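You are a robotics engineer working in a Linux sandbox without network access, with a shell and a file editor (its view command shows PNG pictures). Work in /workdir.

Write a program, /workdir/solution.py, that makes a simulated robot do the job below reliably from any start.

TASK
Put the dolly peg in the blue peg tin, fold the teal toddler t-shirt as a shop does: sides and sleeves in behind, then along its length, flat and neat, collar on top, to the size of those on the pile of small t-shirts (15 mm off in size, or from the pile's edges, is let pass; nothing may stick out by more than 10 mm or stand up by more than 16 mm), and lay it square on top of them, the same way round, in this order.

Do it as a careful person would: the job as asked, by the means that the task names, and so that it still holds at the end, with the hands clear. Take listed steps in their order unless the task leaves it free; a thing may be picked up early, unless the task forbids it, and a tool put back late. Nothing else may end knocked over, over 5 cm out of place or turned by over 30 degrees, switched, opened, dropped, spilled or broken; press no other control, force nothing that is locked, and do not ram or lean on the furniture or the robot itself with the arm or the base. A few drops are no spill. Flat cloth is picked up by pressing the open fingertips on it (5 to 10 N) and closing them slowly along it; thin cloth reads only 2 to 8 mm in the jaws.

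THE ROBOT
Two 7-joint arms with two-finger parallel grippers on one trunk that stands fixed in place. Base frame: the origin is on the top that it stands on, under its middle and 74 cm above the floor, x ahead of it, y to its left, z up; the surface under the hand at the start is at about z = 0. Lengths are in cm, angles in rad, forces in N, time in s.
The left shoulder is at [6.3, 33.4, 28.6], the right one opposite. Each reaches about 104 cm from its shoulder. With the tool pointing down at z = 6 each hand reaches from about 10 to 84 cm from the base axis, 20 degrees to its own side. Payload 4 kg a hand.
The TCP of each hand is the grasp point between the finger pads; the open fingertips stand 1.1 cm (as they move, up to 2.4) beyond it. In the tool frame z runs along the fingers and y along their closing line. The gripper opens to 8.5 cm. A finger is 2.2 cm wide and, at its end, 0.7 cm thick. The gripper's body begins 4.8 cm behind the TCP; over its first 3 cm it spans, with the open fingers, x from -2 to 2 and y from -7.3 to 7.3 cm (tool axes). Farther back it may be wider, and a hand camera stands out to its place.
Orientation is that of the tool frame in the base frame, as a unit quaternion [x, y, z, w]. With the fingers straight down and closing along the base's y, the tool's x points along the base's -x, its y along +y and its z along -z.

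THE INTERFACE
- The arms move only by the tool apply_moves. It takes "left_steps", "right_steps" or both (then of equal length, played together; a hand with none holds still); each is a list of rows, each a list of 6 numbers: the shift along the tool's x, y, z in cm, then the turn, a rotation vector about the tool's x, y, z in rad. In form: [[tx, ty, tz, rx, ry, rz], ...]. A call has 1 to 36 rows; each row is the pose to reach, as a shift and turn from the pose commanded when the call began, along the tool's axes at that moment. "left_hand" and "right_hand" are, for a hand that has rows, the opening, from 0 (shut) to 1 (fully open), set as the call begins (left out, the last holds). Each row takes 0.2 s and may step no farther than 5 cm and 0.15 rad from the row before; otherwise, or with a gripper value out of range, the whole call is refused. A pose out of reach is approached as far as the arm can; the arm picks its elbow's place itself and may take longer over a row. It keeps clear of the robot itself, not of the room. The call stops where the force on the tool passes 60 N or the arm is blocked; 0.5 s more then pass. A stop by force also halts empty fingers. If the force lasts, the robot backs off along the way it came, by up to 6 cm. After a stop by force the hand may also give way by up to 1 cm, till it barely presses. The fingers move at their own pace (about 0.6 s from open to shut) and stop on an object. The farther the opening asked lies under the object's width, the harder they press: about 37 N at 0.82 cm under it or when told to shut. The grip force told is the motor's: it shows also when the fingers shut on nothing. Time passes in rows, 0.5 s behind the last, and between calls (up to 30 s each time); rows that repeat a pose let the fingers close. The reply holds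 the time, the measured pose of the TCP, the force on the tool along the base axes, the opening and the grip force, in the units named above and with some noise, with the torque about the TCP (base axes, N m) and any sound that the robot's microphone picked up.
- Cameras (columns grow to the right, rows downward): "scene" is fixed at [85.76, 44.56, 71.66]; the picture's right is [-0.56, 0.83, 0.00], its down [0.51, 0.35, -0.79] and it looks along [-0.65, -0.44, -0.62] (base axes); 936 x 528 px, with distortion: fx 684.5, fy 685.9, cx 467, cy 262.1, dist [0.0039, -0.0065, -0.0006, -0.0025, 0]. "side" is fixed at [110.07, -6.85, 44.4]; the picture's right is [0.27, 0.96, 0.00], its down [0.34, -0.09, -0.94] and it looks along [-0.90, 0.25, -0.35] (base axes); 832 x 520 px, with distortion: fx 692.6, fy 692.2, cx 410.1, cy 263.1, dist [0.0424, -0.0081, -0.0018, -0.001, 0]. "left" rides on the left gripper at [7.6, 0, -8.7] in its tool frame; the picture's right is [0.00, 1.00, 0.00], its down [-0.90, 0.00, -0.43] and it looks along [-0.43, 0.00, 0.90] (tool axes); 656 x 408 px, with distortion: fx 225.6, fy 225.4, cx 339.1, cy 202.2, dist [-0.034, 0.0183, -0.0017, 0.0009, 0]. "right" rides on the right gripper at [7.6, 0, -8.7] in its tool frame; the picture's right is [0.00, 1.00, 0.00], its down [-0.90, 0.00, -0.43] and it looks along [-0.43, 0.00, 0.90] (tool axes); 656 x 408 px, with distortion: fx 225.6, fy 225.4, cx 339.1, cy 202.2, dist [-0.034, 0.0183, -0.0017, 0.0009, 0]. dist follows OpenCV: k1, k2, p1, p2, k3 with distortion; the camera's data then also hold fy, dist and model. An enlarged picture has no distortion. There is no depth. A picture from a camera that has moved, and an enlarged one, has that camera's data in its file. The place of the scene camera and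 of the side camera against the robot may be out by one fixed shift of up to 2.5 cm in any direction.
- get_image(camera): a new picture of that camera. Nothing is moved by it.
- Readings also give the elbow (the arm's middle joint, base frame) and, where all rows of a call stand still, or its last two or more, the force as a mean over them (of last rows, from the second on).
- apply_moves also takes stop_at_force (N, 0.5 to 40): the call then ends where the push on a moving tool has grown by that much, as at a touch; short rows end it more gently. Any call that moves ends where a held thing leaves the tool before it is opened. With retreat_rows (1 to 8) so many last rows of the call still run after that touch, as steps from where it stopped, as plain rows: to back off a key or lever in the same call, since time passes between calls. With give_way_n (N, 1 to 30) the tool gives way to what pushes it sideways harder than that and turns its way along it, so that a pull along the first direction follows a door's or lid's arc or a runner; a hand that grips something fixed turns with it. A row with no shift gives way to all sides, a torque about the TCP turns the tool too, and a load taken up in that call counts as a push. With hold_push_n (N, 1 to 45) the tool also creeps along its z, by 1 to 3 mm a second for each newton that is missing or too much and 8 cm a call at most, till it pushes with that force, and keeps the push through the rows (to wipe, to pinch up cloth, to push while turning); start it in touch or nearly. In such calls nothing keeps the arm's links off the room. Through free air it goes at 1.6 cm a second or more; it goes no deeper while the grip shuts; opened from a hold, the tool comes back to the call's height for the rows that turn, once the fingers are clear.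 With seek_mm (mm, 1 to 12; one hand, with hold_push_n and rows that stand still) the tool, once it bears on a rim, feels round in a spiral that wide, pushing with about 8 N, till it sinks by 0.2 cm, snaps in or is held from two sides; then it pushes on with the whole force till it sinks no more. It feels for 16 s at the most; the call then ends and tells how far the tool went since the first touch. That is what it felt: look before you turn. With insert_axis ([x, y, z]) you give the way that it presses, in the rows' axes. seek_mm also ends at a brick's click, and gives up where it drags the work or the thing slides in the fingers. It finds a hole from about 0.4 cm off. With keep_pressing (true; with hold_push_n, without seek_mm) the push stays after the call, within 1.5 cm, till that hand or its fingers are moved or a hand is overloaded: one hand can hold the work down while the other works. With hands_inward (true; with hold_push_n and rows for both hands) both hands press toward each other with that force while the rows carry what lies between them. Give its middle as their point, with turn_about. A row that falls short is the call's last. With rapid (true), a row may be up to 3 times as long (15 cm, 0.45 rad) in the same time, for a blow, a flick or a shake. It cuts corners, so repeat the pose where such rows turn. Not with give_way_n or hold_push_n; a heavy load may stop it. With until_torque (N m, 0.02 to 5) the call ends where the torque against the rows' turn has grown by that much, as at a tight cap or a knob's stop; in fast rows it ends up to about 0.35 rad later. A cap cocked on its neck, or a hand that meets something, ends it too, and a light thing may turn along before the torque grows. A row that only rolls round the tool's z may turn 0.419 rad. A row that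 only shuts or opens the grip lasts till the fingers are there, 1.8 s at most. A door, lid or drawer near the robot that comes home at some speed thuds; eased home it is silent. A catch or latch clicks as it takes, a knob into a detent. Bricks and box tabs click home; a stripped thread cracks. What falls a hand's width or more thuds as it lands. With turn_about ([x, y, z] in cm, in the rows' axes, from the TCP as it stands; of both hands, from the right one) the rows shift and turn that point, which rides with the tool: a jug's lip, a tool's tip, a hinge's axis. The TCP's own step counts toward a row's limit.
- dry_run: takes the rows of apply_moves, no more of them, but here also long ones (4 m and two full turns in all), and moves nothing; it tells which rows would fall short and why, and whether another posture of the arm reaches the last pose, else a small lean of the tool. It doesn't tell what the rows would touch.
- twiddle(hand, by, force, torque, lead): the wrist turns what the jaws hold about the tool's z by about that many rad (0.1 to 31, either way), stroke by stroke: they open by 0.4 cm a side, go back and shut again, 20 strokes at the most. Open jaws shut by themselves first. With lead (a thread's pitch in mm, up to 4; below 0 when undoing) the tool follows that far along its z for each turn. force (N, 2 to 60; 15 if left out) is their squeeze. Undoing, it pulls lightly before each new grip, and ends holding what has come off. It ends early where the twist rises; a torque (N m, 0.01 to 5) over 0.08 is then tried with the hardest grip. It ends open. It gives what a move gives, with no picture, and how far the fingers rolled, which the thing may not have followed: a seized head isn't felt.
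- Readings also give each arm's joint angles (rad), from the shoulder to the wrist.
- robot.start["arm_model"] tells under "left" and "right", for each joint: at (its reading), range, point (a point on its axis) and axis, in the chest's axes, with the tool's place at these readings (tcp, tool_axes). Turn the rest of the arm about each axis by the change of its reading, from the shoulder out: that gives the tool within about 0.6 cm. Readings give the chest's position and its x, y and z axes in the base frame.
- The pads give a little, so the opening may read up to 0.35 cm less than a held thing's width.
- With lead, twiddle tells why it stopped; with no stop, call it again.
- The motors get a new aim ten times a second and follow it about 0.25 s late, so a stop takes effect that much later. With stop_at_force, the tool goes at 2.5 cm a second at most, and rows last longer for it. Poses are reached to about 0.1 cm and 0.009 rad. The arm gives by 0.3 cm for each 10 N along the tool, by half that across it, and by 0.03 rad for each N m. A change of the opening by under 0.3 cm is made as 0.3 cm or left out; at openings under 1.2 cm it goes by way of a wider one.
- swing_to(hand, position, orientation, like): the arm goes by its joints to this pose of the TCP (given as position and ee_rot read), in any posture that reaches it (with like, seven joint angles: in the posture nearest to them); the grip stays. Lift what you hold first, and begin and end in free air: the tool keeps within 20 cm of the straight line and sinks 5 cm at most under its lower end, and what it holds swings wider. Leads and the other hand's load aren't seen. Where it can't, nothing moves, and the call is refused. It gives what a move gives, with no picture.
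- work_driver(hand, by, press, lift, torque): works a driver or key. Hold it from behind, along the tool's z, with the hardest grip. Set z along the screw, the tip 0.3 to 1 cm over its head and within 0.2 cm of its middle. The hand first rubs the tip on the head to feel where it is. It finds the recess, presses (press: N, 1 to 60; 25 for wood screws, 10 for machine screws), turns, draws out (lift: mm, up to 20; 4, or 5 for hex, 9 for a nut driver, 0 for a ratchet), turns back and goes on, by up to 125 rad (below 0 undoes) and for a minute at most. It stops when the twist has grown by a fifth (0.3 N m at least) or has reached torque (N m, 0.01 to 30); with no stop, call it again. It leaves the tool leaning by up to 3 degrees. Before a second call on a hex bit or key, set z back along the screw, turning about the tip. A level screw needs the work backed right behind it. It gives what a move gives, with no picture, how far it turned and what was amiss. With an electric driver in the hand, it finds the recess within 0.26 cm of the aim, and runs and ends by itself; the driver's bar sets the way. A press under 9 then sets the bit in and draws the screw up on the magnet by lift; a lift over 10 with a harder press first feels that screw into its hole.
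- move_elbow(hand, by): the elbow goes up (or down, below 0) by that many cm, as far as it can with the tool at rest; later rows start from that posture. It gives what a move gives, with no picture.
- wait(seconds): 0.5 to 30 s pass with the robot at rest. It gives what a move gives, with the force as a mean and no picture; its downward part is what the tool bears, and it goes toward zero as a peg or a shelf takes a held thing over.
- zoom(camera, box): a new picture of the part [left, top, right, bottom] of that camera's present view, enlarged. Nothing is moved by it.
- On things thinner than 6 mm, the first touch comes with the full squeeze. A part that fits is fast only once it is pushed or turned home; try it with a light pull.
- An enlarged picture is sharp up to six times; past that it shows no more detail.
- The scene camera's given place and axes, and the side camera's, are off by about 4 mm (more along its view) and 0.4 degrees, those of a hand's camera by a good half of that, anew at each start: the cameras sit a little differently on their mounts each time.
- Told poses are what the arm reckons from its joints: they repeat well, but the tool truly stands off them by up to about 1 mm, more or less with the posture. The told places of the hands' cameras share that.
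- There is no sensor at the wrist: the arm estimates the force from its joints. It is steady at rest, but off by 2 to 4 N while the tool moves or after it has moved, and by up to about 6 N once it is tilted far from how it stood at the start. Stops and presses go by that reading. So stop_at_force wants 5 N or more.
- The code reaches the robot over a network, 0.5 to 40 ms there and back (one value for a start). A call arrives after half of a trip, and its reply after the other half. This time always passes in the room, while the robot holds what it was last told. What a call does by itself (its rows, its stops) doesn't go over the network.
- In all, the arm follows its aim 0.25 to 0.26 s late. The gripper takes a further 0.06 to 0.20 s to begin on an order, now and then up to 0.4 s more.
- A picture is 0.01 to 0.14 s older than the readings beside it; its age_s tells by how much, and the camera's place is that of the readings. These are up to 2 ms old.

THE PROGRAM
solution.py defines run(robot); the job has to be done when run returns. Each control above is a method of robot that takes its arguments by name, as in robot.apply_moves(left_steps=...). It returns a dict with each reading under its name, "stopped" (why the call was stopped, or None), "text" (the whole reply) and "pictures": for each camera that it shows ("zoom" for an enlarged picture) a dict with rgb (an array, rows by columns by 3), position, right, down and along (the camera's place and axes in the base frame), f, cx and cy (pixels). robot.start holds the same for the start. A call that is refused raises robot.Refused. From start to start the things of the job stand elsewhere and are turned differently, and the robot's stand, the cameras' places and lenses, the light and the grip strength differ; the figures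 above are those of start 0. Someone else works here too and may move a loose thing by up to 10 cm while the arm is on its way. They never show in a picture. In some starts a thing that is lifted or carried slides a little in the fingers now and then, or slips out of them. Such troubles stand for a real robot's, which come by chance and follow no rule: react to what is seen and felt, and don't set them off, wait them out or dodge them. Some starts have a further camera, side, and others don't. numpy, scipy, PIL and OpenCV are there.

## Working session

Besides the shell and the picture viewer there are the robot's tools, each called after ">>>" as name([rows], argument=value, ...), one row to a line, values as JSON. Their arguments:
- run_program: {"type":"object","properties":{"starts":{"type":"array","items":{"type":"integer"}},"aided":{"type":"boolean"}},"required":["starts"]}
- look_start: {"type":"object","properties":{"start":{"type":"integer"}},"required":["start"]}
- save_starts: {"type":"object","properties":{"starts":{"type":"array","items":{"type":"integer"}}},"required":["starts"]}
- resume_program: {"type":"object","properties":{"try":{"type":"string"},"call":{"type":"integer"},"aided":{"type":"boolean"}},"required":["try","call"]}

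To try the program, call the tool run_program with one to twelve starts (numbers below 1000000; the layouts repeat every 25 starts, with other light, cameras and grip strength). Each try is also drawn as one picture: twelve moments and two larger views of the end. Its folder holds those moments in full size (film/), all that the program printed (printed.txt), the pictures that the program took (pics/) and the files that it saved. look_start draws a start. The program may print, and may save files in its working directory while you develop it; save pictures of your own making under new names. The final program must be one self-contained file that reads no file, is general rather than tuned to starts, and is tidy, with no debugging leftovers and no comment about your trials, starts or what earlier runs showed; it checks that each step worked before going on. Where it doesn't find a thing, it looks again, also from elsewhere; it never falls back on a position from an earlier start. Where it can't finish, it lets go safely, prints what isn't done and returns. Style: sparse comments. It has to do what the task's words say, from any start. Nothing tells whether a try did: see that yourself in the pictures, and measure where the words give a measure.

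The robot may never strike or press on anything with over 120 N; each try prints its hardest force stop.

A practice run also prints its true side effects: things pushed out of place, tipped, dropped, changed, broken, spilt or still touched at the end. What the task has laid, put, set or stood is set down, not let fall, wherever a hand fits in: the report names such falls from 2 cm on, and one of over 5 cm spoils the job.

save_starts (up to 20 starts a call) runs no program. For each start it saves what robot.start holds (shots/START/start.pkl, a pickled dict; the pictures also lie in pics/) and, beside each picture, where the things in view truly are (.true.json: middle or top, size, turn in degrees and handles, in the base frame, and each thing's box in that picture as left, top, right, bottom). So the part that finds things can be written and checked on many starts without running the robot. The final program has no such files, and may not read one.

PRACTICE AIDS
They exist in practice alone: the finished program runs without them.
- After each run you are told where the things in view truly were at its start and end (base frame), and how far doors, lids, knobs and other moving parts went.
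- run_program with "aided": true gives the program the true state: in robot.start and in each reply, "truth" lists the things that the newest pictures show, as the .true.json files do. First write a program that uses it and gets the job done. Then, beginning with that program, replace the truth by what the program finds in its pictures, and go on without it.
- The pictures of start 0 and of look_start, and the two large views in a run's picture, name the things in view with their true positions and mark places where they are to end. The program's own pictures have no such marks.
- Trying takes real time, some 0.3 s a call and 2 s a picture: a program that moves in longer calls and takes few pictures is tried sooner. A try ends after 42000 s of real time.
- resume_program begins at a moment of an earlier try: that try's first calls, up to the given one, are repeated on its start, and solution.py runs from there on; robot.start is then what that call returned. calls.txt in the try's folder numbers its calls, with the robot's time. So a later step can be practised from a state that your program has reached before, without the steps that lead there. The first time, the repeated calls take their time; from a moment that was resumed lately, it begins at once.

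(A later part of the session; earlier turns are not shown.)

```bash
cd /workdir; cat src/c_shirt.py src/d_plan.py
```

```text
HEM, CUFF = np.array([14.5, -18.5]), np.array([22.4, 10.0])
HEM_OUT, CUFF_OUT = unit([1.0, -1.0]), unit([1.0, 0.2])
HALF = np.array([HEM, (14.3, 3.8), (18.0, 3.0), CUFF, (12.3, 15.8), (5.9, 18.6), (4.8, 19.8), (2.5, 18.7), (0, 18.4)])
PATTERN = np.vstack([HALF, HALF[-2::-1] * [-1, 1]])
SHEET = Grid((0, 0), 60, 4)
PATTERN_DEPTH = SHEET.depth(SHEET.filled(PATTERN)) - 0.1
Tip = namedtuple("Tip", "point out merit")
Block = namedtuple("Block", "frame size ragged")


def dense(polygon, step):
    return np.vstack([np.linspace(a, b, int(norm(b - a) / step) + 1, endpoint=False)
                      for a, b in zip(polygon, np.roll(polygon, -1, 0))])


class Crease(namedtuple("Crease", "angle offset")):
    """A line across the pattern; what lies beyond it is turned over."""

    def beyond(self, p):
        return dot(p, along(self.angle)) - self.offset

    def mirrored(self, p):
        return p - 2 * self.beyond(p)[..., None] * along(self.angle)

    def folded(self, p):
        return np.where(self.beyond(p)[..., None] > 0, self.mirrored(p), p)

    def depth(self, p):
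        layers = SHEET.sample(PATTERN_DEPTH, [p, self.mirrored(p)], -30)
        return np.minimum(-self.beyond(p), layers.max(0))


NO_CREASE = Crease(0.0, 50.0)


class Lie(namedtuple("Lie", "frame crease misfit")):
    """How the shirt lies, if it is flat but for one crease."""

    def place(self, p):
        return self.frame.place(self.crease.folded(p))

    def under(self, place):
        """The points of the pattern that lie at a place, one for each layer."""
        p = self.frame.local(place)
        layers = np.array([p, self.crease.mirrored(p)])
        depths = SHEET.sample(PATTERN_DEPTH, layers, -30)
        return layers[depths >= min(-1.5, depths.max())]

    def covered(self, p):
        """How deep the pattern's point p lies inside the other layer."""
        return SHEET.sample(PATTERN_DEPTH, [self.crease.mirrored(p)], -30)[0]


class Catalogue:
    """The pattern's outlines under all single creases, to be matched at any turn."""

    RADII, TURNS = np.arange(4, 28, 1.5), np.arange(72) * math.pi / 36

    def __init__(self):
        self.polar = self.RADII[:, None, None] * along(self.TURNS)
        cells = Grid((0, 0), 30, 1).all_places()
        self.creases = [Crease(a, d) for a in self.TURNS[::2] for d in np.arange(0, 24, 2.0)]
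        self.middles = [cells[c.depth(cells) > 0].mean(0) for c in self.creases]
        self.shapes = np.array([self.signature(c.depth(m + self.polar)) for c, m in zip(self.creases, self.middles)])

    def signature(self, depth):
        return np.clip(depth, -2, 2) * np.sqrt(self.RADII)[:, None]

    def guesses(self, cloth, count):
        seen = self.signature(cloth.depth(Frame(cloth.middle, 0.0).place(self.polar)))
        overlap = np.fft.irfft((np.fft.rfft(seen) * np.fft.rfft(self.shapes).conj()).sum(1))
        cost = (self.shapes ** 2).sum((1, 2)) - 2 * overlap.max(1)
        for i in np.argsort(cost)[:count]:
            angle = self.TURNS[overlap[i].argmax()]
            yield np.r_[cloth.middle - Frame(0, angle).way(self.middles[i]), angle, self.creases[i]]


class Cloth:
    """The shirt as seen from above."""

    def __init__(self, view, mask):
        self.view = view  # DEV
        self.grid, self.mask, self.places = view.grid, mask, view.grid.all_places()
        self.area, self.middle = self.grid.area(mask), self.grid.middle(mask)
        self.edge, self.field = self.grid.outline(mask), self.grid.depth(mask)
        self.shade = ndimage.gaussian_gradient_magnitude(np.log(view.rgb[..., 1] + 2), 0.15 * self.grid.scale) * self.grid.scale
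        self.red = self.grid.opened(view.red(), 0.4)
        self.print_area = self.grid.area(self.grid.opened(view.printed() & (self.field > 0.5), 0.25))

    def depth(self, p):
        return self.grid.sample(self.field, p, -20)

    def extreme(self, way, near, within):
        """The point of the outline that lies farthest along way, near a place."""
        gaps = norm(self.edge - near)
        edge = self.edge[gaps <= max(within, gaps.min())]
        reach = edge @ way
        return edge[reach > reach.max() - 0.15].mean(0)

    def rim(self, near, inward):
        """Where the cloth begins, going inward past a place."""
        line = near + np.linspace(-3, 4, 71)[:, None] * inward
        inside = self.depth(line) > 0
        return line[inside.argmax()] if inside.any() else near

    def tip(self, way, near, within):
        """A corner of the outline. A sharp one with no other edges near it is likely a single layer."""
        point = self.extreme(way, near, within)
        gaps = norm(self.places - point)
        out = unit(point - self.places[self.mask & (gaps < 3.5)].mean(0))
        inner = self.shade[(self.field > 0.55) & (gaps < 4)]
        rough = np.percentile(inner, 90) if len(inner) else 1.0
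        return Tip(point, out, -10 * max(self.mask[gaps < 3].mean(), 0.24) - 3 * rough)

    def tips(self):
        disc = self.grid.disc(3.0).astype(np.float32)
        share = self.grid.sample(cv2.filter2D(self.mask.astype(np.float32), -1, disc / disc.sum()), self.edge, 1)
        found = []
        for p in self.edge[np.argsort(share)[:np.count_nonzero(share < 0.42)]]:
            if all(norm(p - tip.point) > 4 for tip in found):
                found.append(self.tip(unit(p - self.places[self.mask & (norm(self.places - p) < 3.5)].mean(0)), p, 1.5))
        return found

    def lie(self, catalogue):
        edge, rim = self.edge[::6], dense(PATTERN, 1.5)

        def misses(x):
            frame, crease = Frame(x[:2], x[2]), Crease(*x[3:])
            return np.r_[crease.depth(frame.local(edge)), np.minimum(self.depth(frame.place(crease.folded(rim))), 0)]

        fits = [optimize.least_squares(misses, x, loss="cauchy", f_scale=0.5, x_scale=[1, 1, 0.05, 0.05, 1], max_nfev=30)
                for x in catalogue.guesses(self, 14)]
        best = min(fits, key=lambda fit: fit.cost)
        x = best.x
        crease = Crease(*x[3:]) if Crease(*x[3:]).beyond(PATTERN).max() > 2.5 else NO_CREASE
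        return Lie(Frame(x[:2], x[2]), crease, np.minimum(np.abs(best.fun), 3).sum() / len(edge))

    def block(self, angle):
        """The folded shirt as a rectangle headed about that way, and how far anything sticks out of it."""
        for _ in range(3):
            frame = Frame(self.middle, angle)
            x, y = frame.local(self.edge).T
            band = (y > y.min() + 2) & (y < y.max() - 4.5)
            sides = [band & (k * x > 0) for k in (-1, 1)]
            if min(side.sum() for side in sides) < 20:
                return Block(frame, np.zeros(2), 99.0)
            angle -= np.mean([np.polyfit(y[side], x[side], 1)[0] for side in sides])
        low = np.array([np.median(x[sides[0]]), np.median(y[(y < 0) & (np.abs(x) < 0.7 * x.max())])])
        high = np.array([np.median(x[sides[1]]), y.max()])
        ragged = max(low[0] - x.min(), x.max() - high[0], low[1] - y.min())
        return Block(Frame(frame.place((low + high) / 2), frame.angle), high - low, ragged)


Hold = namedtuple("Hold", "points yaws")
Route = namedtuple("Route", "poses hands index cost")
PRESS_Z, DRAG, ARCH = 0.05, 5.0, 0.55
LAY_PITCH, FOLD_PITCH = 0.25, 0.7


def path(keys):
    """Keys of poses [..., hold, 6] as paths [..., hold, key, 6]."""
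    return np.stack(np.broadcast_arrays(*keys), -2)


def pinching(hold):
    return [pose(hold.points, z, hold.yaws) for z in (8, PRESS_Z)]


def leaving(keys):
    """The keys, and one more that draws the fingers out along themselves."""
    back = -4.5 * pointing(keys[-1])
    return keys + [keys[-1] + pose(back, back[..., 2], 0)]


def lifting(hold, starts, way, depth, rises=0.0):
    """Keys that lift the cloth till it hangs free and bring the held points over the starts, each higher by its rise."""
    middles = [p.mean(-2, keepdims=True) for p in (hold.points, starts)]
    before, after = hold.points - middles[0], starts - middles[1]
    if starts.shape[-2] == 2:
        turn = wrap(heading(after) - heading(before))[..., :1]
    else:
        turn = wrap(heading(way) - hold.yaws)
    keys, top = pinching(hold), depth + 7
    for t, spread, z in ((0, 0.3, 0.4 * top), (0, 1, top - 3), (0.25, 1, top), (0.5, 1, top), (0.75, 1, top), (1, 1, top - 5)):
        reach = norm(before) + (norm(after) - norm(before)) * spread
        place = middles[0] + (middles[1] - middles[0]) * t + along(heading(before) + turn * t) * reach[..., None]
        keys.append(pose(place, z + rises * spread, hold.yaws + turn * t))
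    return keys


def laying(hold, ends, way, depth, pitch=0.0):
    """Keys that lift the cloth and lay it down along way, drawing it straight, with the fingers trailing by pitch."""
    ahead = dot(ends - ends.mean(-2, keepdims=True), way)
    keys = lifting(hold, ends - way * (depth + DRAG + 2 + ahead[..., None]), way, depth, ahead)
    yaws, lean = keys[-1][..., 3], -way * pitch
    low = pose(ends - way * 4, 3.3, yaws, lean)
    return keys + [keys[-1] + (low - keys[-1]) * t for t in (0.25, 0.5, 0.7, 0.85, 1)] + [pose(ends, 0.9, yaws, lean)]


def folding(keys, ends, end_z):
    """The keys, and more that take the held points over in an arch to the ends."""
    start = keys[-1]
    shift = ends - start[..., :2]
    end = pose(ends, end_z, start[..., 3], -unit(shift) * FOLD_PITCH)
    rise = pose((0, 0), 0.8 + ARCH * norm(shift) / 2, 0)
    return keys + [start + (end - start) * (1 - math.cos(a)) / 2 + rise * math.sin(a) for a in np.arange(1, 7) * math.pi / 6]


def stacking(hold, ends, way, depth, floor):
    """Keys that lift a packet by one end and lay it down along way on a floor."""
    keys = lifting(hold, ends - way * (depth + DRAG), way, depth + floor - 3)
    end, bulge = pose(ends, floor + 1.5, keys[-1][..., 3]), pose(way * 2, 2, 0)
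    return keys + [keys[-1] + (end - keys[-1]) * t + bulge * math.sin(t * math.pi) for t in (0.25, 0.5, 0.75, 1)]


def gaps(balls, radii, others, other_radii):
    """How far each ball is from the nearest of the others."""
    squares = sum((balls[..., None, k] - others[..., None, :, k]) ** 2 for k in range(3))
    return (np.sqrt(squares) - other_radii).min(-1) - radii


class Planner:
    """Finds routes that keep the arms in reach and clear of everything. A route's poses run by key and hand."""

    BODY = np.array([(0, 0, 3)] + [(-0.7 - 0.37 * (z - 10), 0, z) for z in range(10, 71, 6)], np.float32)
    BODY_RADII = np.array([7.0] + [5.3] * 11, np.float32)
    HOME = np.array([36.0, 0.0])
    # The ways to bend a pair of poses: any at all, or each hand's yaw and its lean with and across that, and a shift of both.
    ANY_BEND = np.eye(12).reshape(12, 2, 6) * (5, 5, 5, 0.3, 0.3, 0.3)
    CLOTH_BEND = np.concatenate([ANY_BEND[[3, 4, 5, 9, 10, 11]], ANY_BEND[:2] + ANY_BEND[6:8]])
    PINCH_STIFFNESS = (3.0, 0.6, 12.0) * 2 + (1e5,) * 2
    LAY_STIFFNESS = (0.5, 0.15, 0.15) * 2 + (1e5,) * 2
    HANG_STIFFNESS = (0.1, 0.03, 0.03) * 2 + (1e5,) * 2
    CARRY_STIFFNESS = (0.05, 0.02, 0.02) * 2 + (0.05,) * 2

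    def __init__(self, arms, room):
        self.arms, self.room, self.chance = [arms[s] for s in SIDES], room, np.random.default_rng(0)
        self.tried = []  # DEV
        parks = [np.array([46.0, 51.0 * SIGN[s]]) for s in SIDES]
        self.parked = np.array([pose(p, 26, arm.inward(p)) for p, arm in zip(parks, self.arms)])

    def spare(self, poses):
        """How far the pairs of poses keep from each of their limits; the first is that the arms don't cross."""
        radii, hand = Arm.RADII, Arm.HAND_BALLS
        balls = [np.asfortranarray(arm.balls(poses[:, i]), np.float32) for i, arm in enumerate(self.arms)]
        between, middle = poses[:, 0, :2] - poses[:, 1, :2], poses[..., :2].mean(1)
        ahead = unit(sum(unit(middle - arm.base) for arm in self.arms) + (0.3, 0))
        spare = [3 * (dot(between, left_of(ahead)) + 0.4 * norm(between))[:, None]]
        for i, (arm, own) in enumerate(zip(self.arms, balls)):
            q = poses[:, i]
            elbow, wrist, reach = arm.joints(q)
            elbow_out = dot(elbow[:, :2] - arm.base, unit(wrist[:, :2] - arm.base))
            spare += [gaps(own[:, 5:], radii[5:], balls[1 - i], radii) - 1.3,
                      gaps(own[:, 7:], radii[7:], self.BODY, self.BODY_RADII) - 1.5,
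                      gaps(own[:, hand], radii[hand], own[:, :6], radii[:6]) - 3.5,
                      self.room.headroom(own[:, hand]) - radii[hand],
                      np.c_[2 * reach - 1, 0.1 * (elbow_out - 4), (2.8 - np.abs(arm.twist(q))) * 20, (1.3 - norm(q[:, 4:])) * 20]]
        return np.concatenate(spare, 1, dtype=np.float32)

    def faults(self, poses):
        """By how much the pairs of poses miss their limits, rounded off where they just meet them."""
        flat = poses.reshape(-1, 2, 6)
        spare = np.concatenate([self.spare(np.asfortranarray(flat[i:i + 1000])) for i in range(0, len(flat), 1000)])
        return np.ascontiguousarray((np.sqrt(spare ** 2 + 0.2) - spare) / 2).reshape(poses.shape[:-2] + (-1,))

    def bend(self, poses, ways, stiffness, free=1.0, rough=False):
        """The routes [route, key, hand, 6] bent to meet their limits, their costs, and their worst faults."""
        ahead, count = along(poses[..., 3]), len(ways)
        nudges, u = 0.01 * np.eye(count + 1, count, -1)[:, None, None], np.zeros(poses.shape[:2] + (count,))

        def bent(u):
            d = np.tensordot(u, ways, 1) * free
            return poses + np.concatenate([d[..., :4], d[..., 4:5] * ahead + d[..., 5:] * left_of(ahead)], -1)

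        rounds, smooth = (4, 0.0) if rough else (14, 0.15)
        for _ in range(rounds):
            faults = self.faults(bent(u + nudges))
            slopes = np.moveaxis(faults[1:] - faults[0], 0, -2) * 100
            kinks = -np.diff(u, 2, axis=1, prepend=u[:, :1], append=u[:, -1:])
            pull = slopes @ faults[0, ..., None] + (stiffness * u + smooth * kinks)[..., None]
            step = np.linalg.solve(slopes @ slopes.swapaxes(-1, -2) + np.eye(count) * (stiffness + 0.5)[..., None], pull)[..., 0]
            u -= step / np.maximum(1, norm(step) / 1.5)[..., None]
        poses = bent(u)
        faults = self.faults(poses)
        if not rough:
            faults = np.concatenate([faults, self.faults((poses[:, 1:] + poses[:, :-1]) / 2) / 2], 1)
        costs = (faults ** 2).sum((1, 2)) + (stiffness * u ** 2).sum((1, 2)) + smooth * (np.diff(u, axis=1) ** 2).sum((1, 2))
        return poses, costs, faults.max((1, 2))

    def choices(self, paths):
        """Each way to give the paths [path, hold, key, 6] to the hands, and those hands; a hand without one is parked."""
        count, found = paths.shape[1], []
        for hands, flips in itertools.product(itertools.permutations(range(2), count), itertools.product((0, math.pi), repeat=count)):
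            poses = np.tile(self.parked, (len(paths), paths.shape[2], 1, 1))
            for q, hand, flip in zip(paths.swapaxes(0, 1), hands, flips):
                twist = self.arms[hand].twist(q) - flip
                turns = np.round((twist.max(-1) + twist.min(-1)) / (4 * math.pi))[..., None]
                poses[..., hand, :] = q + pose((0, 0), 0, flip + 2 * math.pi * turns)
            found.append((poses, hands))
        return map(np.array, zip(*found))

    def attempts(self, keys, picks, rough):
        """Bends the likeliest choices for each path through the keys. Results run by pick, then by path."""
        kept = np.arange(len(keys))[1::2] if rough else np.arange(len(keys))
        paths = path(keys)[..., kept, :]
        poses, hands = self.choices(paths.reshape((-1,) + paths.shape[-3:]))
        faults = self.faults(poses)
        order = np.argsort((faults.max(-1) + 2 * faults[..., 0]).sum(-1), 0)[:picks]
        poses, hands = np.concatenate(poses[order, np.arange(order.shape[1])]), hands[order.ravel()]
        free = (hands[..., None] == np.arange(2)).any(1)[:, None, :, None]
        z = np.where(free, poses[..., 2:3], 99).min(2)
        kinds = [kept[:, None] == 1, z < 6, z > np.maximum(20, z.max(1, keepdims=True) - 4)]
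        stiffness = np.select(kinds, [self.PINCH_STIFFNESS, self.LAY_STIFFNESS, self.CARRY_STIFFNESS], self.HANG_STIFFNESS)
        count = 8 if z.max() > 20 else 6
        return hands, *self.bend(poses, self.CLOTH_BEND[:count], stiffness[..., :count], free, rough)

    def strain(self, keys):
        """A quick guess at the cost of each path through the keys, of which the second is the pinch."""
        _, _, costs, worst = self.attempts(keys, 2, True)
        return (costs + 8 * np.maximum(0, worst - 0.4)).reshape((2,) + path(keys).shape[:-3]).min(0)

    def routes(self, keys, costs=0.0):
        """Safe routes along any of the paths through the keys, the cheapest first."""
        costs = np.broadcast_to(costs, path(keys).shape[:-3]).ravel()
        hands, poses, bends, worst = self.attempts(keys, 3 if len(costs) > 6 else 8, False)
        index = np.arange(len(hands)) % len(costs)
        costs = costs[index] + bends
        self.tried += [(self.faults(q), q) for q in poses[np.argsort(worst)[:3]]]  # DEV
        return [Route(poses[i], tuple(hands[i].tolist()), index[i], costs[i]) for i in np.argsort(costs) if worst[i] < 1]

    def rigid_routes(self, keys, costs):
        """Like routes, for a load that allows no bending."""
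        paths = path(keys)
        poses, hands = self.choices(paths.reshape((-1,) + paths.shape[-3:]))
        faults = self.faults(poses)
        costs = np.broadcast_to(costs, paths.shape[:-3]).ravel() + (faults ** 2).sum((2, 3))
        safe = np.argwhere(faults.max((2, 3)) < 0.8)
        return sorted((Route(poses[c, i], tuple(hands[c].tolist()), i, costs[c, i]) for c, i in safe), key=lambda route: route.cost)

    def flights(self, start, goal):
        """Safe routes through the air that go round each arm's own base, with the hands well apart."""
        paces = np.array([(1, 1), (0.5, 2.5), (2.5, 0.5)])[:, None]
        t = ((1 - np.cos(np.linspace(0, math.pi, 17)[1:-1, None])) / 2) ** paces
        bases = np.array([arm.base for arm in self.arms])
        out, back = start[:, :2] - bases, goal[:, :2] - bases
        poses = start + (goal - start) * t[..., None]
        radius = norm(out) + (norm(back) - norm(out)) * t
        places = bases + along(heading(out) + (heading(back) - heading(out)) * t) * radius[..., None]
        between = places - places[..., ::-1, :]
        poses[..., :2] = places + unit(between) * np.maximum(0, 12 - norm(between) / 2)[..., None]
        poses[..., 2] = np.maximum(poses[..., 2], 12)
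        poses, costs, worst = self.bend(poses, self.ANY_BEND, np.full(t.shape[:2] + (12,), 0.07))
        return [np.concatenate([poses[i], [goal]]) for i in np.argsort(costs + (0, 1, 1)) if worst[i] < 1]

    def placements(self, outlines, judge):
        """The best frames for a piece of work, and their costs: for what its weighted outlines lie on, and as judged."""
        lattice = Grid((0, 0), 60, 0.3).all_places().reshape(-1, 2)
        parts = [np.vstack([dense(o, 2.5), lattice[SHEET.sample(SHEET.filled(o), lattice, 0) > 0.5]]) for o, _ in outlines]
        points, hazard = np.vstack(parts), self.room.hazard()
        weights = np.concatenate([np.full(len(part), weight) for part, (_, weight) in zip(parts, outlines)])

        def frames(spots):
            return Frame(spots[:, None, :2], spots[:, 2:])

        def ground(spots):
            places = frames(spots).place(points)
            return TABLE.sample(hazard, places, 10) @ weights + (norm(np.average(places, 1, weights) - self.HOME) / 12) ** 2

        centres, spots = Grid(self.HOME, np.array([36, 54]), 1 / 4).all_places().reshape(-1, 2), []
        for angle in np.arange(24) * math.pi / 12:
            turned = np.c_[centres + self.chance.uniform(-2, 2, 2), np.full(len(centres), angle)]
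            spots.append(turned[np.argsort(ground(turned))[:12]])
        spots = np.vstack(spots)
        costs = ground(spots) + judge(frames(spots))
        for parents, spread in ((20, 2.0), (10, 1.2), (5, 0.7)):
            near = np.repeat(spots[np.argsort(costs)[:parents]], 60 // parents, 0)
            near += self.chance.normal(0, spread, near.shape) * (1, 1, 0.06)
            spots, costs = np.vstack([spots, near]), np.r_[costs, ground(near) + judge(frames(near))]
        best = []
        for i in np.argsort(costs):
            if len(best) < 12 and all(norm((spots[i] - spots[j]) * (1, 1, 20)) > 0.5 * len(best) for j in best):
                best.append(i)
        return frames(spots[best]), costs[best]
```

```bash
cd /workdir; cat src/e_work.py src/f_peg.py src/h_run.py src/z_dbg.py src/e9.py
```

```text
Shot = namedtuple("Shot", "camera picture")
STATIONS = np.array([(38.0, 26.0), (38.0, -26.0), (46.0, 0.0)])
JAWS, PAT_JAWS, LEAN_RISE = 3.0, 4.0, 0.55


def by_side(poses, hands=(0, 1)):
    return {SIDES[i]: poses[:, i] for i in hands}


class Worker:
    """Looks about, and takes the hands where they are wanted."""

    def __init__(self, robot):
        self.bot = Bot(robot)
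        self.room = Room([np.zeros(2)] + [arm.base for arm in self.bot.arm.values()])
        self.planner = Planner(self.bot.arm, self.room)
        self.colours, self.eyes = {}, SIDES

    def view(self, shot, grid, z):
        return View(shot.picture, grid, z, self.colours[shot.camera])

    def closeup(self, shot, centre, radius, z, draped=False):
        picture, grid = self.bot.zoom(shot.camera, shot.picture, centre, radius), Grid(centre, radius + 1, 8)
        return self.view(Shot(shot.camera, picture), grid, z + draped * self.room.ground(grid.all_places()))

    def survey(self):
        """Finds which hand cameras see well, and maps the top with them."""
        self.swing([self.bot.arm[s].eye_pose(over) for s, over in zip(SIDES, STATIONS)])
        shots, washed = [Shot(s, self.bot.picture(s)) for s in SIDES], {}
        for s, picture in shots:
            self.colours[s], washed[s] = table_colour(picture)
        self.eyes = [s for s in SIDES if washed[s] <= max(0.3, min(washed.values()))]
        shots = [shot if shot.camera in self.eyes else self.look(over) for shot, over in zip(shots, STATIONS)]
        shots.append(self.look(STATIONS[2]))
        self.room.learn([self.view(shot, TABLE, 1.5) for shot in shots[::-1]])
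        return shots[::-1]

    def look(self, over, distance=58):
        """A picture from above a place, or from as near to that as a camera gets."""
        eyes = sorted(self.eyes, key=lambda s: abs(norm(over - self.bot.arm[s].base) - 44))
        for aside, s in itertools.product((0, 6, 12, 20), eyes):
            goal = self.planner.parked.copy()
            goal[SIDES.index(s)] = self.bot.arm[s].eye_pose(over + aside * unit(STATIONS[2] - over), distance)
            if self.planner.faults(goal).max() < 2 and self.fly(goal, {s: OPEN}):
                return Shot(s, self.bot.picture(s))
        raise Trouble("no camera can be brought over the work")

    def locate(self, name, finder):
        """The tin or the pile, measured from straight above, and the view of it."""
        places = [thing.frame.centre for thing in [getattr(self.room, name)] if thing] + list(STATIONS)
        for _ in range(6):
            if not places:
                break
            over = places.pop(0)
            shot = self.look(over, 48)
            rough = finder(self.view(shot, TABLE, 3.2), self.room.on_top)
            if rough and norm(rough.frame.centre - over) > 7:
                places.insert(0, rough.frame.centre)
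            elif rough:
                view = self.closeup(shot, rough.frame.centre, 17, 3.2)
                if thing := finder(view, self.room.on_top):
                    self.room.follow(view, 0)
                    return thing, view
        raise Trouble(f"the {name} is not found")

    def swing(self, goal):
        waiting = dict(zip(SIDES, goal))
        for s in SIDES * 2:
            if s in waiting and self.bot.swing(s, waiting[s]):
                del waiting[s]
        return not waiting

    def hop(self, goal, grip):
        self.bot.resync()
        flights = map(by_side, self.planner.flights(np.array([self.bot.cmd[s] for s in SIDES]), goal))
        paths = next(filter(self.bot.can, flights), None)
        return paths is not None and self.bot.go(paths, grip=grip)

    def fly(self, goal, grip=None):
        """Takes both hands through the air, by way of their parking places if need be."""
        return self.hop(goal, grip) or self.swing(self.planner.parked) and self.hop(goal, grip)

    def approach(self, routes, opening):
        """Brings the hands over the start of the first route that the arms can follow."""
        barred, tries = [], Counter()
        for route in routes:
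            if tries[route.hands] > 4 or any(np.abs(route.poses[0] - start).max() < 0.15 for start in barred):
                continue
            tries[route.hands] += 1
            for s, park in zip(SIDES, self.planner.parked):
                if self.bot.contorted(s) and self.bot.cmd[s][2] > 15:
                    self.bot.swing(s, park)
            paths = by_side(route.poses[1:], route.hands)
            if not self.fly(route.poses[0], dict.fromkeys(paths, opening)):
                barred.append(route.poses[0])
            elif self.bot.can(paths):
                return route
        return None

    def pinch(self, poses, opening):
        """Presses the fingertips on the cloth and closes them. A hand that misses tries again, wider and firmer."""
        empty = list(poses)
        for wider, deeper in ((0, 0), (1.2, 0.15)):
            if not self.bot.go({s: [raised(poses[s], 2)] for s in empty}, grip=dict.fromkeys(empty, opening + wider)):
                return False
            self.bot.go({s: [raised(poses[s], LEAN_RISE * norm(poses[s][4:]) - deeper)] for s in empty}, step=0.8)
            self.bot.grip(dict.fromkeys(empty, 0))
            log('        widths', [self.bot.width(s) for s in poses], [self.bot.last[s + '_ft_force'][2] for s in poses])  # DEV
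            empty = [s for s in poses if not self.holding([s])]
            if not empty:
                break
        return not empty

    def holding(self, sides):
        return all(0.1 < self.bot.width(s) < 2 for s in sides)

    def carry(self, paths):
        """Follows the paths with the cloth. After a slip, what is still held is laid down all the same."""
        if self.bot.go(paths):
            return self.holding(paths)
        key = np.sum([norm(p[:, :3] - self.bot.cmd[s][:3]) for s, p in paths.items()], 0).argmin()
        if not self.bot.go({s: p[key:] for s, p in paths.items()}):
            self.lower(paths)
        return False

    def lower(self, sides):
        drop = min(self.bot.cmd[s][2] for s in sides) - 6
        if drop > 0:
            self.bot.go({s: [raised(self.bot.cmd[s], -drop)] for s in sides}, stop_at_force=15)

    def let_go(self, sides, opening=3.0, away=None):
        self.bot.grip(dict.fromkeys(sides, opening))
        self.bot.go({s: [away[s] if away else raised(self.bot.cmd[s], 9)] for s in sides}, step=3)

    def handle(self, routes, opening):
        """Takes the cloth along one of the routes. Gives that route, or None, and whether the cloth came along."""
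        route = self.approach(routes, opening)
        if not route:
            return None, False
        paths = by_side(route.poses, route.hands)
        done = self.pinch({s: p[1] for s, p in paths.items()}, opening) and self.carry({s: p[2:-1] for s, p in paths.items()})
        self.let_go(paths, away=done and {s: p[-1] for s, p in paths.items()})
        return route, done

    def pat(self, places, way, floor):
        """Presses the cloth down at each place with two fingertips that are spread along way."""
        keys = [pose([p], floor + z, heading(left_of(way))) for p in places for z in (5.5, 0.9, 5.5)]
        route = self.approach(self.planner.routes(keys), PAT_JAWS)
        if route:
            (side, poses), = by_side(route.poses, route.hands).items()
            poses[1::3, 2] += norm(poses[1::3, 4:])
            if not self.bot.go({side: np.repeat(poses, np.tile([1, 2, 1], len(places)), 0)[1:]}, step=3):
                self.let_go([side])
        return route is not None

    def heights(self, centre, radius, levels):
        """A height map from three pictures taken a little apart."""
        side, picture = self.look(centre, 46)
        pictures, home = [self.bot.zoom(side, picture, centre, radius + 3)], self.bot.cmd[side]
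        for turn in (-1.0, 1.0):
            back = along(self.bot.arm[side].inward(centre) + turn) * 8
            if not any(self.bot.can({side: [q]}) and self.bot.go({side: [q]}) for q in (home + pose(k * back, 0, 0) for k in (1, -1))):
                raise Trouble("the height of the t-shirt cannot be measured")
            pictures.append(self.bot.zoom(side, self.bot.picture(side), centre, radius + 3))
        grid = Grid(centre, radius, 10)
        return grid, relief(pictures, grid, levels)

    def give_up(self):
        """Sets down whatever is held, and draws the hands back."""
        for s in SIDES:
            if self.bot.width(s) < 2:
                self.lower([s])
            if self.bot.cmd[s][2] < 10:
                self.let_go([s])
        self.swing(self.planner.parked)


class PegWork:
    """Puts the peg in the tin."""

    SURE, HOVER, GRASP_Z = 0.24, 13.0, 0.3

    def __init__(self, worker):
        self.worker, self.bot, self.room = worker, worker.bot, worker.room

    def run(self, shots):
        for _ in range(5):
            self.worker.locate("tin", find_tin)
            peg = self.seek(shots)
            if peg and self.move(peg) and self.in_tin():
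                return
            shots = self.worker.survey()
            if self.in_tin():
                return
        raise Trouble("the peg could not be put in the tin")

    def seek(self, shots):
        """Tries the likeliest places in the wide views from close by."""
        grid = Grid((40, 0), np.array([36, 58]), 4)
        places = grid.all_places()
        within = TABLE.sample(np.minimum(self.room.inside, self.room.to_low), places, -9) > 0.5
        views = [self.worker.view(shot, grid, 1.0) for shot in shots]
        for _ in range(4):
            guess = max((find_peg(view, within) for view in views), key=lambda found: found[1])[0].centre
            peg, contrast = find_peg(self.worker.closeup(self.worker.look(guess, 45), guess, 15, 1.0), True)
            if contrast > self.SURE:
                return peg
            within &= norm(places - guess) > 8
        return None

    def routes(self, peg):
        """From a place along the peg to the tin, with the peg along the tin's length."""
        tin, paths, costs = self.room.tin.frame, [], []
        for offset, half in itertools.product((0.5, -1.5, 2.5), (0, math.pi)):
            start, yaw = peg.place([0, offset]), peg.angle + wrap(tin.angle + half - peg.angle)
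            end = tin.centre + along(yaw) * offset
            keys = [pose(start, z, peg.angle) for z in (self.HOVER, self.GRASP_Z, self.HOVER)]
            keys += [pose((start + end) / 2, 18, (peg.angle + yaw) / 2), pose(end, 18, yaw), pose(end, 5, yaw)]
            paths.append(keys)
            costs.append(0.3 * abs(offset) + 0.3 * abs(yaw - peg.angle) + max(0, 4.5 - TABLE.sample(self.room.to_low, [start], 99)[0]))
        routes = self.worker.planner.routes(list(np.swapaxes(paths, 0, 1)[:, :, None]), costs)
        return sorted(routes, key=lambda route: route.cost + 3 * (SIDES[route.hands[0]] not in self.worker.eyes))

    def sight(self, side, centre, z):
        return self.worker.view(Shot(side, self.bot.picture(side)), Grid(centre, 18, 8), z)

    def move(self, peg):
        for _ in range(4):
            route = self.worker.approach(self.routes(peg), 3.4)
            if not route:
                return False
            (side, poses), = by_side(route.poses, route.hands).items()
            if side not in self.worker.eyes:
                break
            before, (peg, contrast) = peg, find_peg(self.sight(side, peg.centre, 1.0), True)
            if contrast < self.SURE:
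                return False
            poses[:3, :2] += peg.centre - before.centre
            if norm(peg.centre - before.centre) < 1.2 and abs(wrap(peg.angle - before.angle)) < 0.2:
                break
        if self.bot.go({side: [raised(poses[1], 5)]}):
            self.bot.go({side: [raised(poses[1], norm(poses[1, 4:]))]}, step=1.5)
            self.bot.grip({side: 0.9})
        carried = self.held(side) and self.bot.go({side: poses[2:5]}) and self.held(side)
        if carried:
            self.set_down(side, poses[5])
        else:
            self.worker.lower([side])
        self.worker.let_go([side], 2.6)
        return carried

    def held(self, side):
        return 1.0 < self.bot.width(side) < 2

    def set_down(self, side, target):
        """Follows the tin if it has been moved, and lowers the peg till it touches the floor."""
        for _ in range(3):
            old = self.room.tin.frame
            self.room.follow(self.sight(side, old.centre, 3.3), 1.5)
            new = self.room.tin.frame
            if new is old:
                break
            target = pose(target[:2] + new.centre - old.centre, 5, target[3] + wrap(2 * (new.angle - old.angle)) / 2, target[4:])
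            self.bot.go({side: [raised(target, 13)]})
        if self.bot.go({side: [target, raised(target, -2.5)]}, step=2.5):
            self.bot.go({side: [raised(target, -4.8)]}, step=0.5, stop_at_force=6)

    def in_tin(self):
        tin, view = self.worker.locate("tin", find_tin)
        inner = view.grid.filled(tin.frame.place(rectangle(tin.size - 1.5)))
        return view.grid.area(view.grid.opened(inner & (view.v < 0.25) & (view.light > 0.4), 0.15)) > 4


class TinWork:
    """Sets the tin aside if it stands where the shirt is to be spread, and puts it back."""

    GRIP_Z, CLEARANCE, ELBOW_ROOM = 1.9, 0.7, 33.0

    def __init__(self, peg):
        self.peg, self.worker, self.bot, self.room = peg, peg.worker, peg.bot, peg.room
        self.home, self.size = self.room.tin
        self.outline, self.aside = dense(rectangle(self.size), 2.5), False

    def set_aside(self):
        def crowding(frames):
            near = self.ELBOW_ROOM - norm(frames.place(self.outline) - middle)
            return np.mean(np.maximum(0, near) ** 2 + 0.4 * np.maximum(0, near + 14), -1)

        room, places = self.room, TABLE.all_places()
        roomy = np.min([room.inside + 2, room.to_posts - 2, room.to_pile + 2, room.to_others], 0) - 0.3 * norm(places - Planner.HOME)
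        middle = places.reshape(-1, 2)[roomy.argmax()]
        log('        tin crowding', fm(middle), fm(crowding(room.tin.frame))) if not self.aside else 0  # DEV
        if self.aside or crowding(room.tin.frame) < 60:
            return False
        self.aside = True
        self.bring(self.worker.planner.chance.uniform((0, -65, -1.2), (72, 65, 1.2), (40000, 3)), crowding, 1.8)
        return True

    def put_back(self):
        def miss(frames):
            return 10 * np.mean(norm(frames.place(self.outline) - self.home.place(self.outline)) ** 2, -1)

        if self.aside:
            spots = self.worker.planner.chance.normal((*self.home.centre, 0), (1, 1, 0.1), (200, 3))
            if miss(self.bring(spots, miss, -1.0)) > 120:
                raise Trouble("the tin could not be put back")
            self.aside = False

    def bring(self, spots, judge, margin):
        """Takes the tin to the best of the spots (x, y, turn from home) while that is worth it; gives where it then is."""
        for tries_left in range(4, -1, -1):
            if not self.peg.in_tin():
                self.peg.run(self.worker.survey())
            centre, angle = self.room.tin.frame
            start = Frame(centre, self.home.angle + wrap(2 * (angle - self.home.angle)) / 2)
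            routes = self.routes(start, spots, judge, margin) if tries_left and judge(start) > 15 else []
            log('        tin', fm(judge(start)), len(routes), routes and (routes[0].hands, fm(routes[0].cost), fm(routes[0].poses[-1, routes[0].hands[0]], 2), fm(routes[0].poses[2:, routes[0].hands[0], 2].max())))  # DEV
            if not routes or judge(start) < routes[0].cost + 10:
                return start
            self.move(routes)

    def surroundings(self):
        """The room without the tin, and with the shirt as one of its low things."""
        room, shirt = copy.copy(self.room), find_shirt(self.worker.view(self.worker.look(STATIONS[2]), TABLE, 3.0))
        room.to_low = room.to_pile
        if shirt is not None:
            room.to_low = np.minimum(room.to_pile, -TABLE.depth(shirt))
            room.LOW = 9.5 if (room.to_pile[shirt] < -4).any() else 6.3
        return room

    def routes(self, start, spots, judge, margin):
        """Straight to a spot, held by the middle of a wall, and barely lifted unless something lies in the way."""
        def least(field):
            return TABLE.sample(field, frames.place(self.outline), -9).min(-1)

        room, t = self.surroundings(), np.linspace(0, 1, 9)[:, None, None]
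        frames = Frame(spots[:, None, :2], self.home.angle + spots[:, 2:])
        free = least(np.min([room.inside, room.to_posts - 1, room.to_low - 1, room.to_others - 2], 0)) > margin
        goals = Frame(frames.centre[free], frames.angle[free])
        frames = Frame(start.centre + (goals.centre - start.centre) * t[..., None], start.angle + (goals.angle - start.angle) * t)
        lifts = self.CLEARANCE + room.LOW * ndimage.maximum_filter1d(least(room.to_low) < 0.7, 3, 0)
        unsafe = (least(np.minimum(room.to_posts, room.to_others)) < 0.7) | (least(room.inside) < -3)
        costs = judge(goals) + 0.1 * norm(goals.centre - start.centre)[:, 0] + 10 * lifts.max(0) + 1000 * unsafe.any(0)
        best = np.argsort(costs + self.worker.planner.chance.uniform(0, 30, len(costs)))[:200]
        frames, lifts, costs = Frame(frames.centre[:, best], frames.angle[:, best]), lifts[:, best], costs[best]
        walls, leans = np.array(list(itertools.product(range(4), (0, 0.3, -0.3, 0.55, -0.55)))).T
        yaws = frames.angle + walls * math.pi / 2
        points = frames.place(along(walls * math.pi / 2) * (self.size / 2 - 0.3))
        held = pose(points, self.GRIP_Z + LEAN_RISE * np.abs(leans), yaws, along(yaws) * leans[:, None])[..., None, :]
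        keys = [raised(held[0], 10), held[0], *(held + pose((0, 0), lifts[..., None, None], 0)), raised(held[-1], self.CLEARANCE)]
        routes = Planner(self.bot.arm, room).rigid_routes(keys, costs[:, None] + 10 * leans ** 2 + walls % 2) if len(best) else []
        return [route for route in routes if route.cost < 1000]

    def move(self, routes):
        route = self.worker.approach(routes[:200], 4.0)
        if route:
            (side, poses), = by_side(route.poses, route.hands).items()
            if self.bot.go({side: [raised(poses[1], 3)]}) and self.bot.go({side: [poses[1]]}, step=0.8, stop_at_force=12):
                self.bot.grip({side: 0})
                show(self.bot, 'tin gripped')  # DEV
                if self.bot.width(side) < 2 and self.bot.go({side: poses[2:]}, step=3):
                    self.bot.go({side: [raised(poses[-1], -self.CLEARANCE - 0.2)]}, step=0.4, stop_at_force=8)
                show(self.bot, f"tin down {tru(self.bot).get('blue peg tin')}")  # DEV
            self.worker.let_go([side], 2.4)


def run(robot):
    worker, tin = Worker(robot), None
    undone = ["the peg is not in the tin", "the t-shirt is not neatly folded on the pile"]
    try:
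        shots = worker.survey()
        peg = PegWork(worker)
        peg.run(shots)
        del undone[0]
        tin = TinWork(peg)
        ShirtWork(worker, tin, shots).run()
        print("The peg is in the tin and the t-shirt lies folded on the pile.")
    except (Trouble, robot.Refused) as trouble:
        worker.give_up()
        if tin:
            with contextlib.suppress(Trouble, robot.Refused):
                tin.put_back()
            undone += ["the tin is not back in its place"] * tin.aside
        print(f"Not finished ({trouble}): {'; '.join(undone)}.")
import time,os,re,pickle
T0=time.time()
def dev_model():
    return pickle.load(open('/workdir/shots/0/start.pkl','rb'))
def log(*a):
    with open('log.txt','a') as f: print(*a,file=f)
def startno():
    m=re.search(r'start(\d+)',os.getcwd()); return int(m.group(1)) if m else -1
def tru(b):
    return {t['name']:t for t in b.last.get('truth') or []}
def tee(b):
    return tru(b).get('teal toddler t-shirt')
def show(b,tag):
    L=b.last; t=tee(b)
    s=f"[{time.time()-T0:5.0f}r {L['time']:5.1f}s] {tag} {'STOP ' if L['stopped'] else ''}"
    for h in SIDES:
        s+=f" | {h[0]} {[round(v,1) for v in L[h+'_position']]} w{L[h+'_width']} g{L[h+'_gripper_force']} F{L[h+'_ft_force']}"
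    if t: s+=f"\n        tee {t['own_corners']} neck {t['neck']} top {t['top_z']} open {t['lies_open']}".replace(', ',',')
    extra=[l for l in L['text'].split('\n') if not re.match(r'(time|left_|right_|chest|left joints|right joints)',l)]
    extra=[l[:200] for l in extra if 'as much as was asked' not in l]
    if extra: s+='\n        '+' / '.join(extra)
    log(s)
def snap(b,*cams):
    for c in cams or ('scene','side'):
        try: b.picture(c)
        except b.robot.Refused: pass
def keep(name,obj):
    pickle.dump(obj,open(name+'.pkl','wb'))
VARIANTS={}
LIMIT=(11,5400)
def fm(a,n=1): return np.round(np.asarray(a,float),n).tolist()
def instrument():
    G=globals(); G.update(VARIANTS.get(startno(),{})); log('variant',VARIANTS.get(startno()))
    S={'top':0,'ops':0}
    go,swing,can=Bot.go,Bot.swing,Bot.can
    def go2(self,paths,*a,**k):
        ok=go(self,paths,*a,**k)
        if not ok: show(self,'   GO CUT')
        return ok
    def swing2(self,s,q):
        ok=swing(self,s,q)
        if not ok or self.last['time']>25: log('   swing',s,fm(q),ok)
        return ok
    def can2(self,paths):
        ok=can(self,paths)
        if not ok: log('   CANNOT',self.verdict[:400].replace('\n',' / '),{s:fm(p[-1]) for s,p in paths.items()})
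        return ok
    Bot.go,Bot.swing,Bot.can=go2,swing2,can2
    pinch,carry,let_go,handle=Worker.pinch,Worker.carry,Worker.let_go,Worker.handle
    def pinch2(self,poses,opening):
        ok=pinch(self,poses,opening); show(self.bot,f' pinch {ok} '+str({s:fm(q,2) for s,q in poses.items()}))
        log('        joints',[self.bot.last[s+'_joint angles'] for s in SIDES]); return ok
    def carry2(self,paths):
        ok=carry(self,paths); show(self.bot,f' carry {ok} '+str({s:fm(p[-1],2) for s,p in paths.items()})); return ok
    Worker.pinch,Worker.carry=pinch2,carry2
    pat=Worker.pat
    def pat2(self,places,way,floor):
        ok=pat(self,places,way,floor); t=tee(self.bot); log(f'   pat {ok} {len(places)}',t and t['top_z']); return ok
    Worker.pat=pat2
    see,make,moves,lie=ShirtWork.see,ShirtWork.make,ShirtWork.moves,Cloth.lie
    def lie2(self,c):
        if not hasattr(self,'_lie'): self._lie=lie(self,c)
        return self._lie
    Cloth.lie=lie2
    def see2(self):
        c=see(self); S['top']+=1; b=c.block(self.angle); g=c.grid; im=np.clip(c.view.rgb,0,255).astype(np.uint8)[...,::-1].copy()
        show(self.worker.bot,f'SEE {S["top"]} {self.stage}')
        msg=f'        area {c.area:.0f} print {c.print_area:.0f} block {fm(b.frame.centre)} {math.degrees(b.frame.angle):.1f} size {fm(b.size)} ragged {b.ragged:.1f}'
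        t=tee(self.worker.bot)
        px=lambda p:np.round(g.cells(p)[...,::-1]).astype(np.int32)
        raw=im.copy()
        if self.stage not in('packet','stacked','pressed'):
            l=c.lie(self.catalogue); msg+=f'\n        lie {fm(l.frame.centre)} {math.degrees(l.frame.angle):.0f} crease {math.degrees(wrap(l.crease.angle)):.1f} {l.crease.offset:.1f} misfit {l.misfit:.2f}'
            if l.misfit<1.5:
                for p in px(l.place(dense(PATTERN,1.0))): cv2.circle(im,tuple(map(int,p)),1,(0,0,255),-1)
        if self.stage in ON_PILE:
            msg+=f'\n        corners vs pile {fm(self.pile.frame.local(b.frame.place(rectangle(b.size)))-rectangle(self.size))}'
            cv2.polylines(im,[px(self.pile.frame.place(rectangle(self.size)))],True,(0,255,255),1)
        log(msg)
        cv2.imwrite(f'top{S["top"]}_{self.stage}.jpg',im,[1,92])
        keep(f'view{S["top"]}',dict(rgb=raw,corner=g.corner,scale=g.scale,mask=np.packbits(c.mask),shape=g.shape,truth=self.worker.bot.last.get('truth'),colours=self.worker.colours,colour=c.view.table_is,stage=self.stage,angle=self.angle))
        return c
    KINDS=[f'arm{i}' for i in range(5,18)]+[f'body{i}' for i in range(7,18)]+[f'own{i}' for i in range(10,18)]+[f'room{i}' for i in range(10,18)]+['near','far','wrist','out','elbow','twist','lean']
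    def moves2(self,stage,keys,frames,middle,costs=0.0):
        if S['ops']>=LIMIT[0] or time.time()-T0>LIMIT[1]: raise Trouble('dev limit')
        self.planner.tried.clear(); r=moves(self,stage,keys,frames,middle,costs)
        if not r:
            f,p=min(self.planner.tried,key=lambda t:t[0].max()); i,j=np.unravel_index(f.argmax(),f.shape)
            log(f'   NO ROUTE {stage}',fm(f.max()),'cross' if j==0 else 'LR'[(j-1)//47]+':'+KINDS[(j-1)%47],'key',i,'of',len(p),fm(p[i]))
        else: log(f'   plan {stage} {len(r)} routes cost {r[0].cost:.1f}','' if np.ndim(costs)==0 else f'best: total {self.parts[1][0]:.0f} own {self.parts[2][0]:.0f} later {self.parts[3][0]:.0f}',f'cpu {time.process_time():.0f}')
        return r
    def make2(self,ms,*a):
        if not ms: return False
        t=time.time(); log(f'MOVE {ms[0].stage}'); ok=make(self,ms,*a); S['ops']+=ok
        if not ok: log('   NO ROUTE (refused)')
        else: log(f'   -> {self.stage} angle {math.degrees(self.angle):.0f} place {fm(self.place)} took {time.time()-t:.0f}r', {k.split()[1]:(v['centre'][:2],v['yaw']) for k,v in tru(self.worker.bot).items() if k in('blue peg tin','folded red t-shirt')})
        return ok
    ShirtWork.see,ShirtWork.make,ShirtWork.moves=see2,make2,moves2
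    pmove,pin,loc=PegWork.move,PegWork.in_tin,Worker.locate
    def pmove2(self,peg):
        log('peg seen',fm(peg.centre),round(math.degrees(peg.angle)),'true',tru(self.bot).get('dolly peg')); ok=pmove(self,peg); show(self.bot,f'peg move {ok}'); return ok
    def pin2(self):
        ok=pin(self); log('in tin',ok); return ok
    def loc2(self,name,finder):
        r=loc(self,name,finder); t=tru(self.bot).get({'tin':'blue peg tin','pile':'folded red t-shirt'}[name]) or {}
        log(f'{name} {fm(r[0].frame.centre,2)} {math.degrees(r[0].frame.angle):.1f} {fm(r[0].size)} true {t.get("centre")} {t.get("yaw")} {t.get("size")}'); return r
    PegWork.move,PegWork.in_tin,Worker.locate=pmove2,pin2,loc2
run0=run
def run(robot):
    instrument()
    try: run0(robot)
    except Exception:
        import traceback; log(traceback.format_exc()); print('CRASH')
    log('end',round(time.time()-T0))
```

```bash
cd /workdir; cat dev/pilemv.py; python3 dev/pilemv.py 037 | cut -c1-220 | head -70
```

```text
import sys,glob,re,ast,numpy as np
for d in sorted(glob.glob(f'/workdir/runs/{sys.argv[1]}_start*')):
    L=open(d+'/log.txt').read().split('\n'); last=None; out=[]; n=0; mv=[]
    for l in L:
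        m=re.match(r"pile .* true \[([-\d.]+), ([-\d.]+), [-\d.]+\] ([-\d.]+)",l); cur=None
        if m: cur=tuple(map(float,m.groups()))
        s=re.search(r'SEE (\d+)',l)
        if s: n=int(s.group(1))
        if l.startswith('MOVE'): mv.append(f'{n}{l[5:]}')
        m=re.search(r"'red': \(\[([-\d.]+), ([-\d.]+)\], ([-\d.]+)\)",l)
        if m: cur=tuple(map(float,m.groups()))
        if cur:
            if last and (np.hypot(cur[0]-last[0],cur[1]-last[1])>0.4 or abs(cur[2]-last[2])>2): out.append(f"{'+'.join(mv)}:{np.round(np.subtract(cur,last),1).tolist()}")
            last=cur; mv=[]
    print(d[-3:],' '.join(out).replace(', ',','))
550 13open:[1.8,-0.7,-11.0] 18side:[-1.4,-1.8,0.0] 28open:[0.3,-0.3,-5.0]
551 10kite:[-0.7,-0.3,8.0] 26side:[1.5,-1.6,-2.0] 27open+28side:[0.8,-0.7,-1.0]
553 
555 21open:[-1.1,1.5,15.0] 24open:[-0.4,0.5,4.0]
557 7open:[-0.5,-0.1,5.0] 9open:[-0.4,-0.2,3.0] 10open:[0.3,-1.1,0.0] 33packet:[0.1,-1.0,-8.0]
560 
561 17packet:[0.0,-0.6,0.0] 20kite:[-0.3,0.1,3.0]
564 
566 7kite:[0.6,0.0,-7.0] 9open:[-1.0,1.6,10.0] 19open:[-0.1,-0.6,-1.0] 21side:[1.2,-3.3,6.0] 22open:[-0.3,-2.2,5.0] 23side:[-0.3,-0.5,0.0]
567 24open:[-1.8,1.0,19.0] 30strip:[-0.3,-0.3,-2.0]
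569 12open:[-1.5,-0.4,-3.0] 24kite:[0.6,-0.5,-7.0]
570 
```

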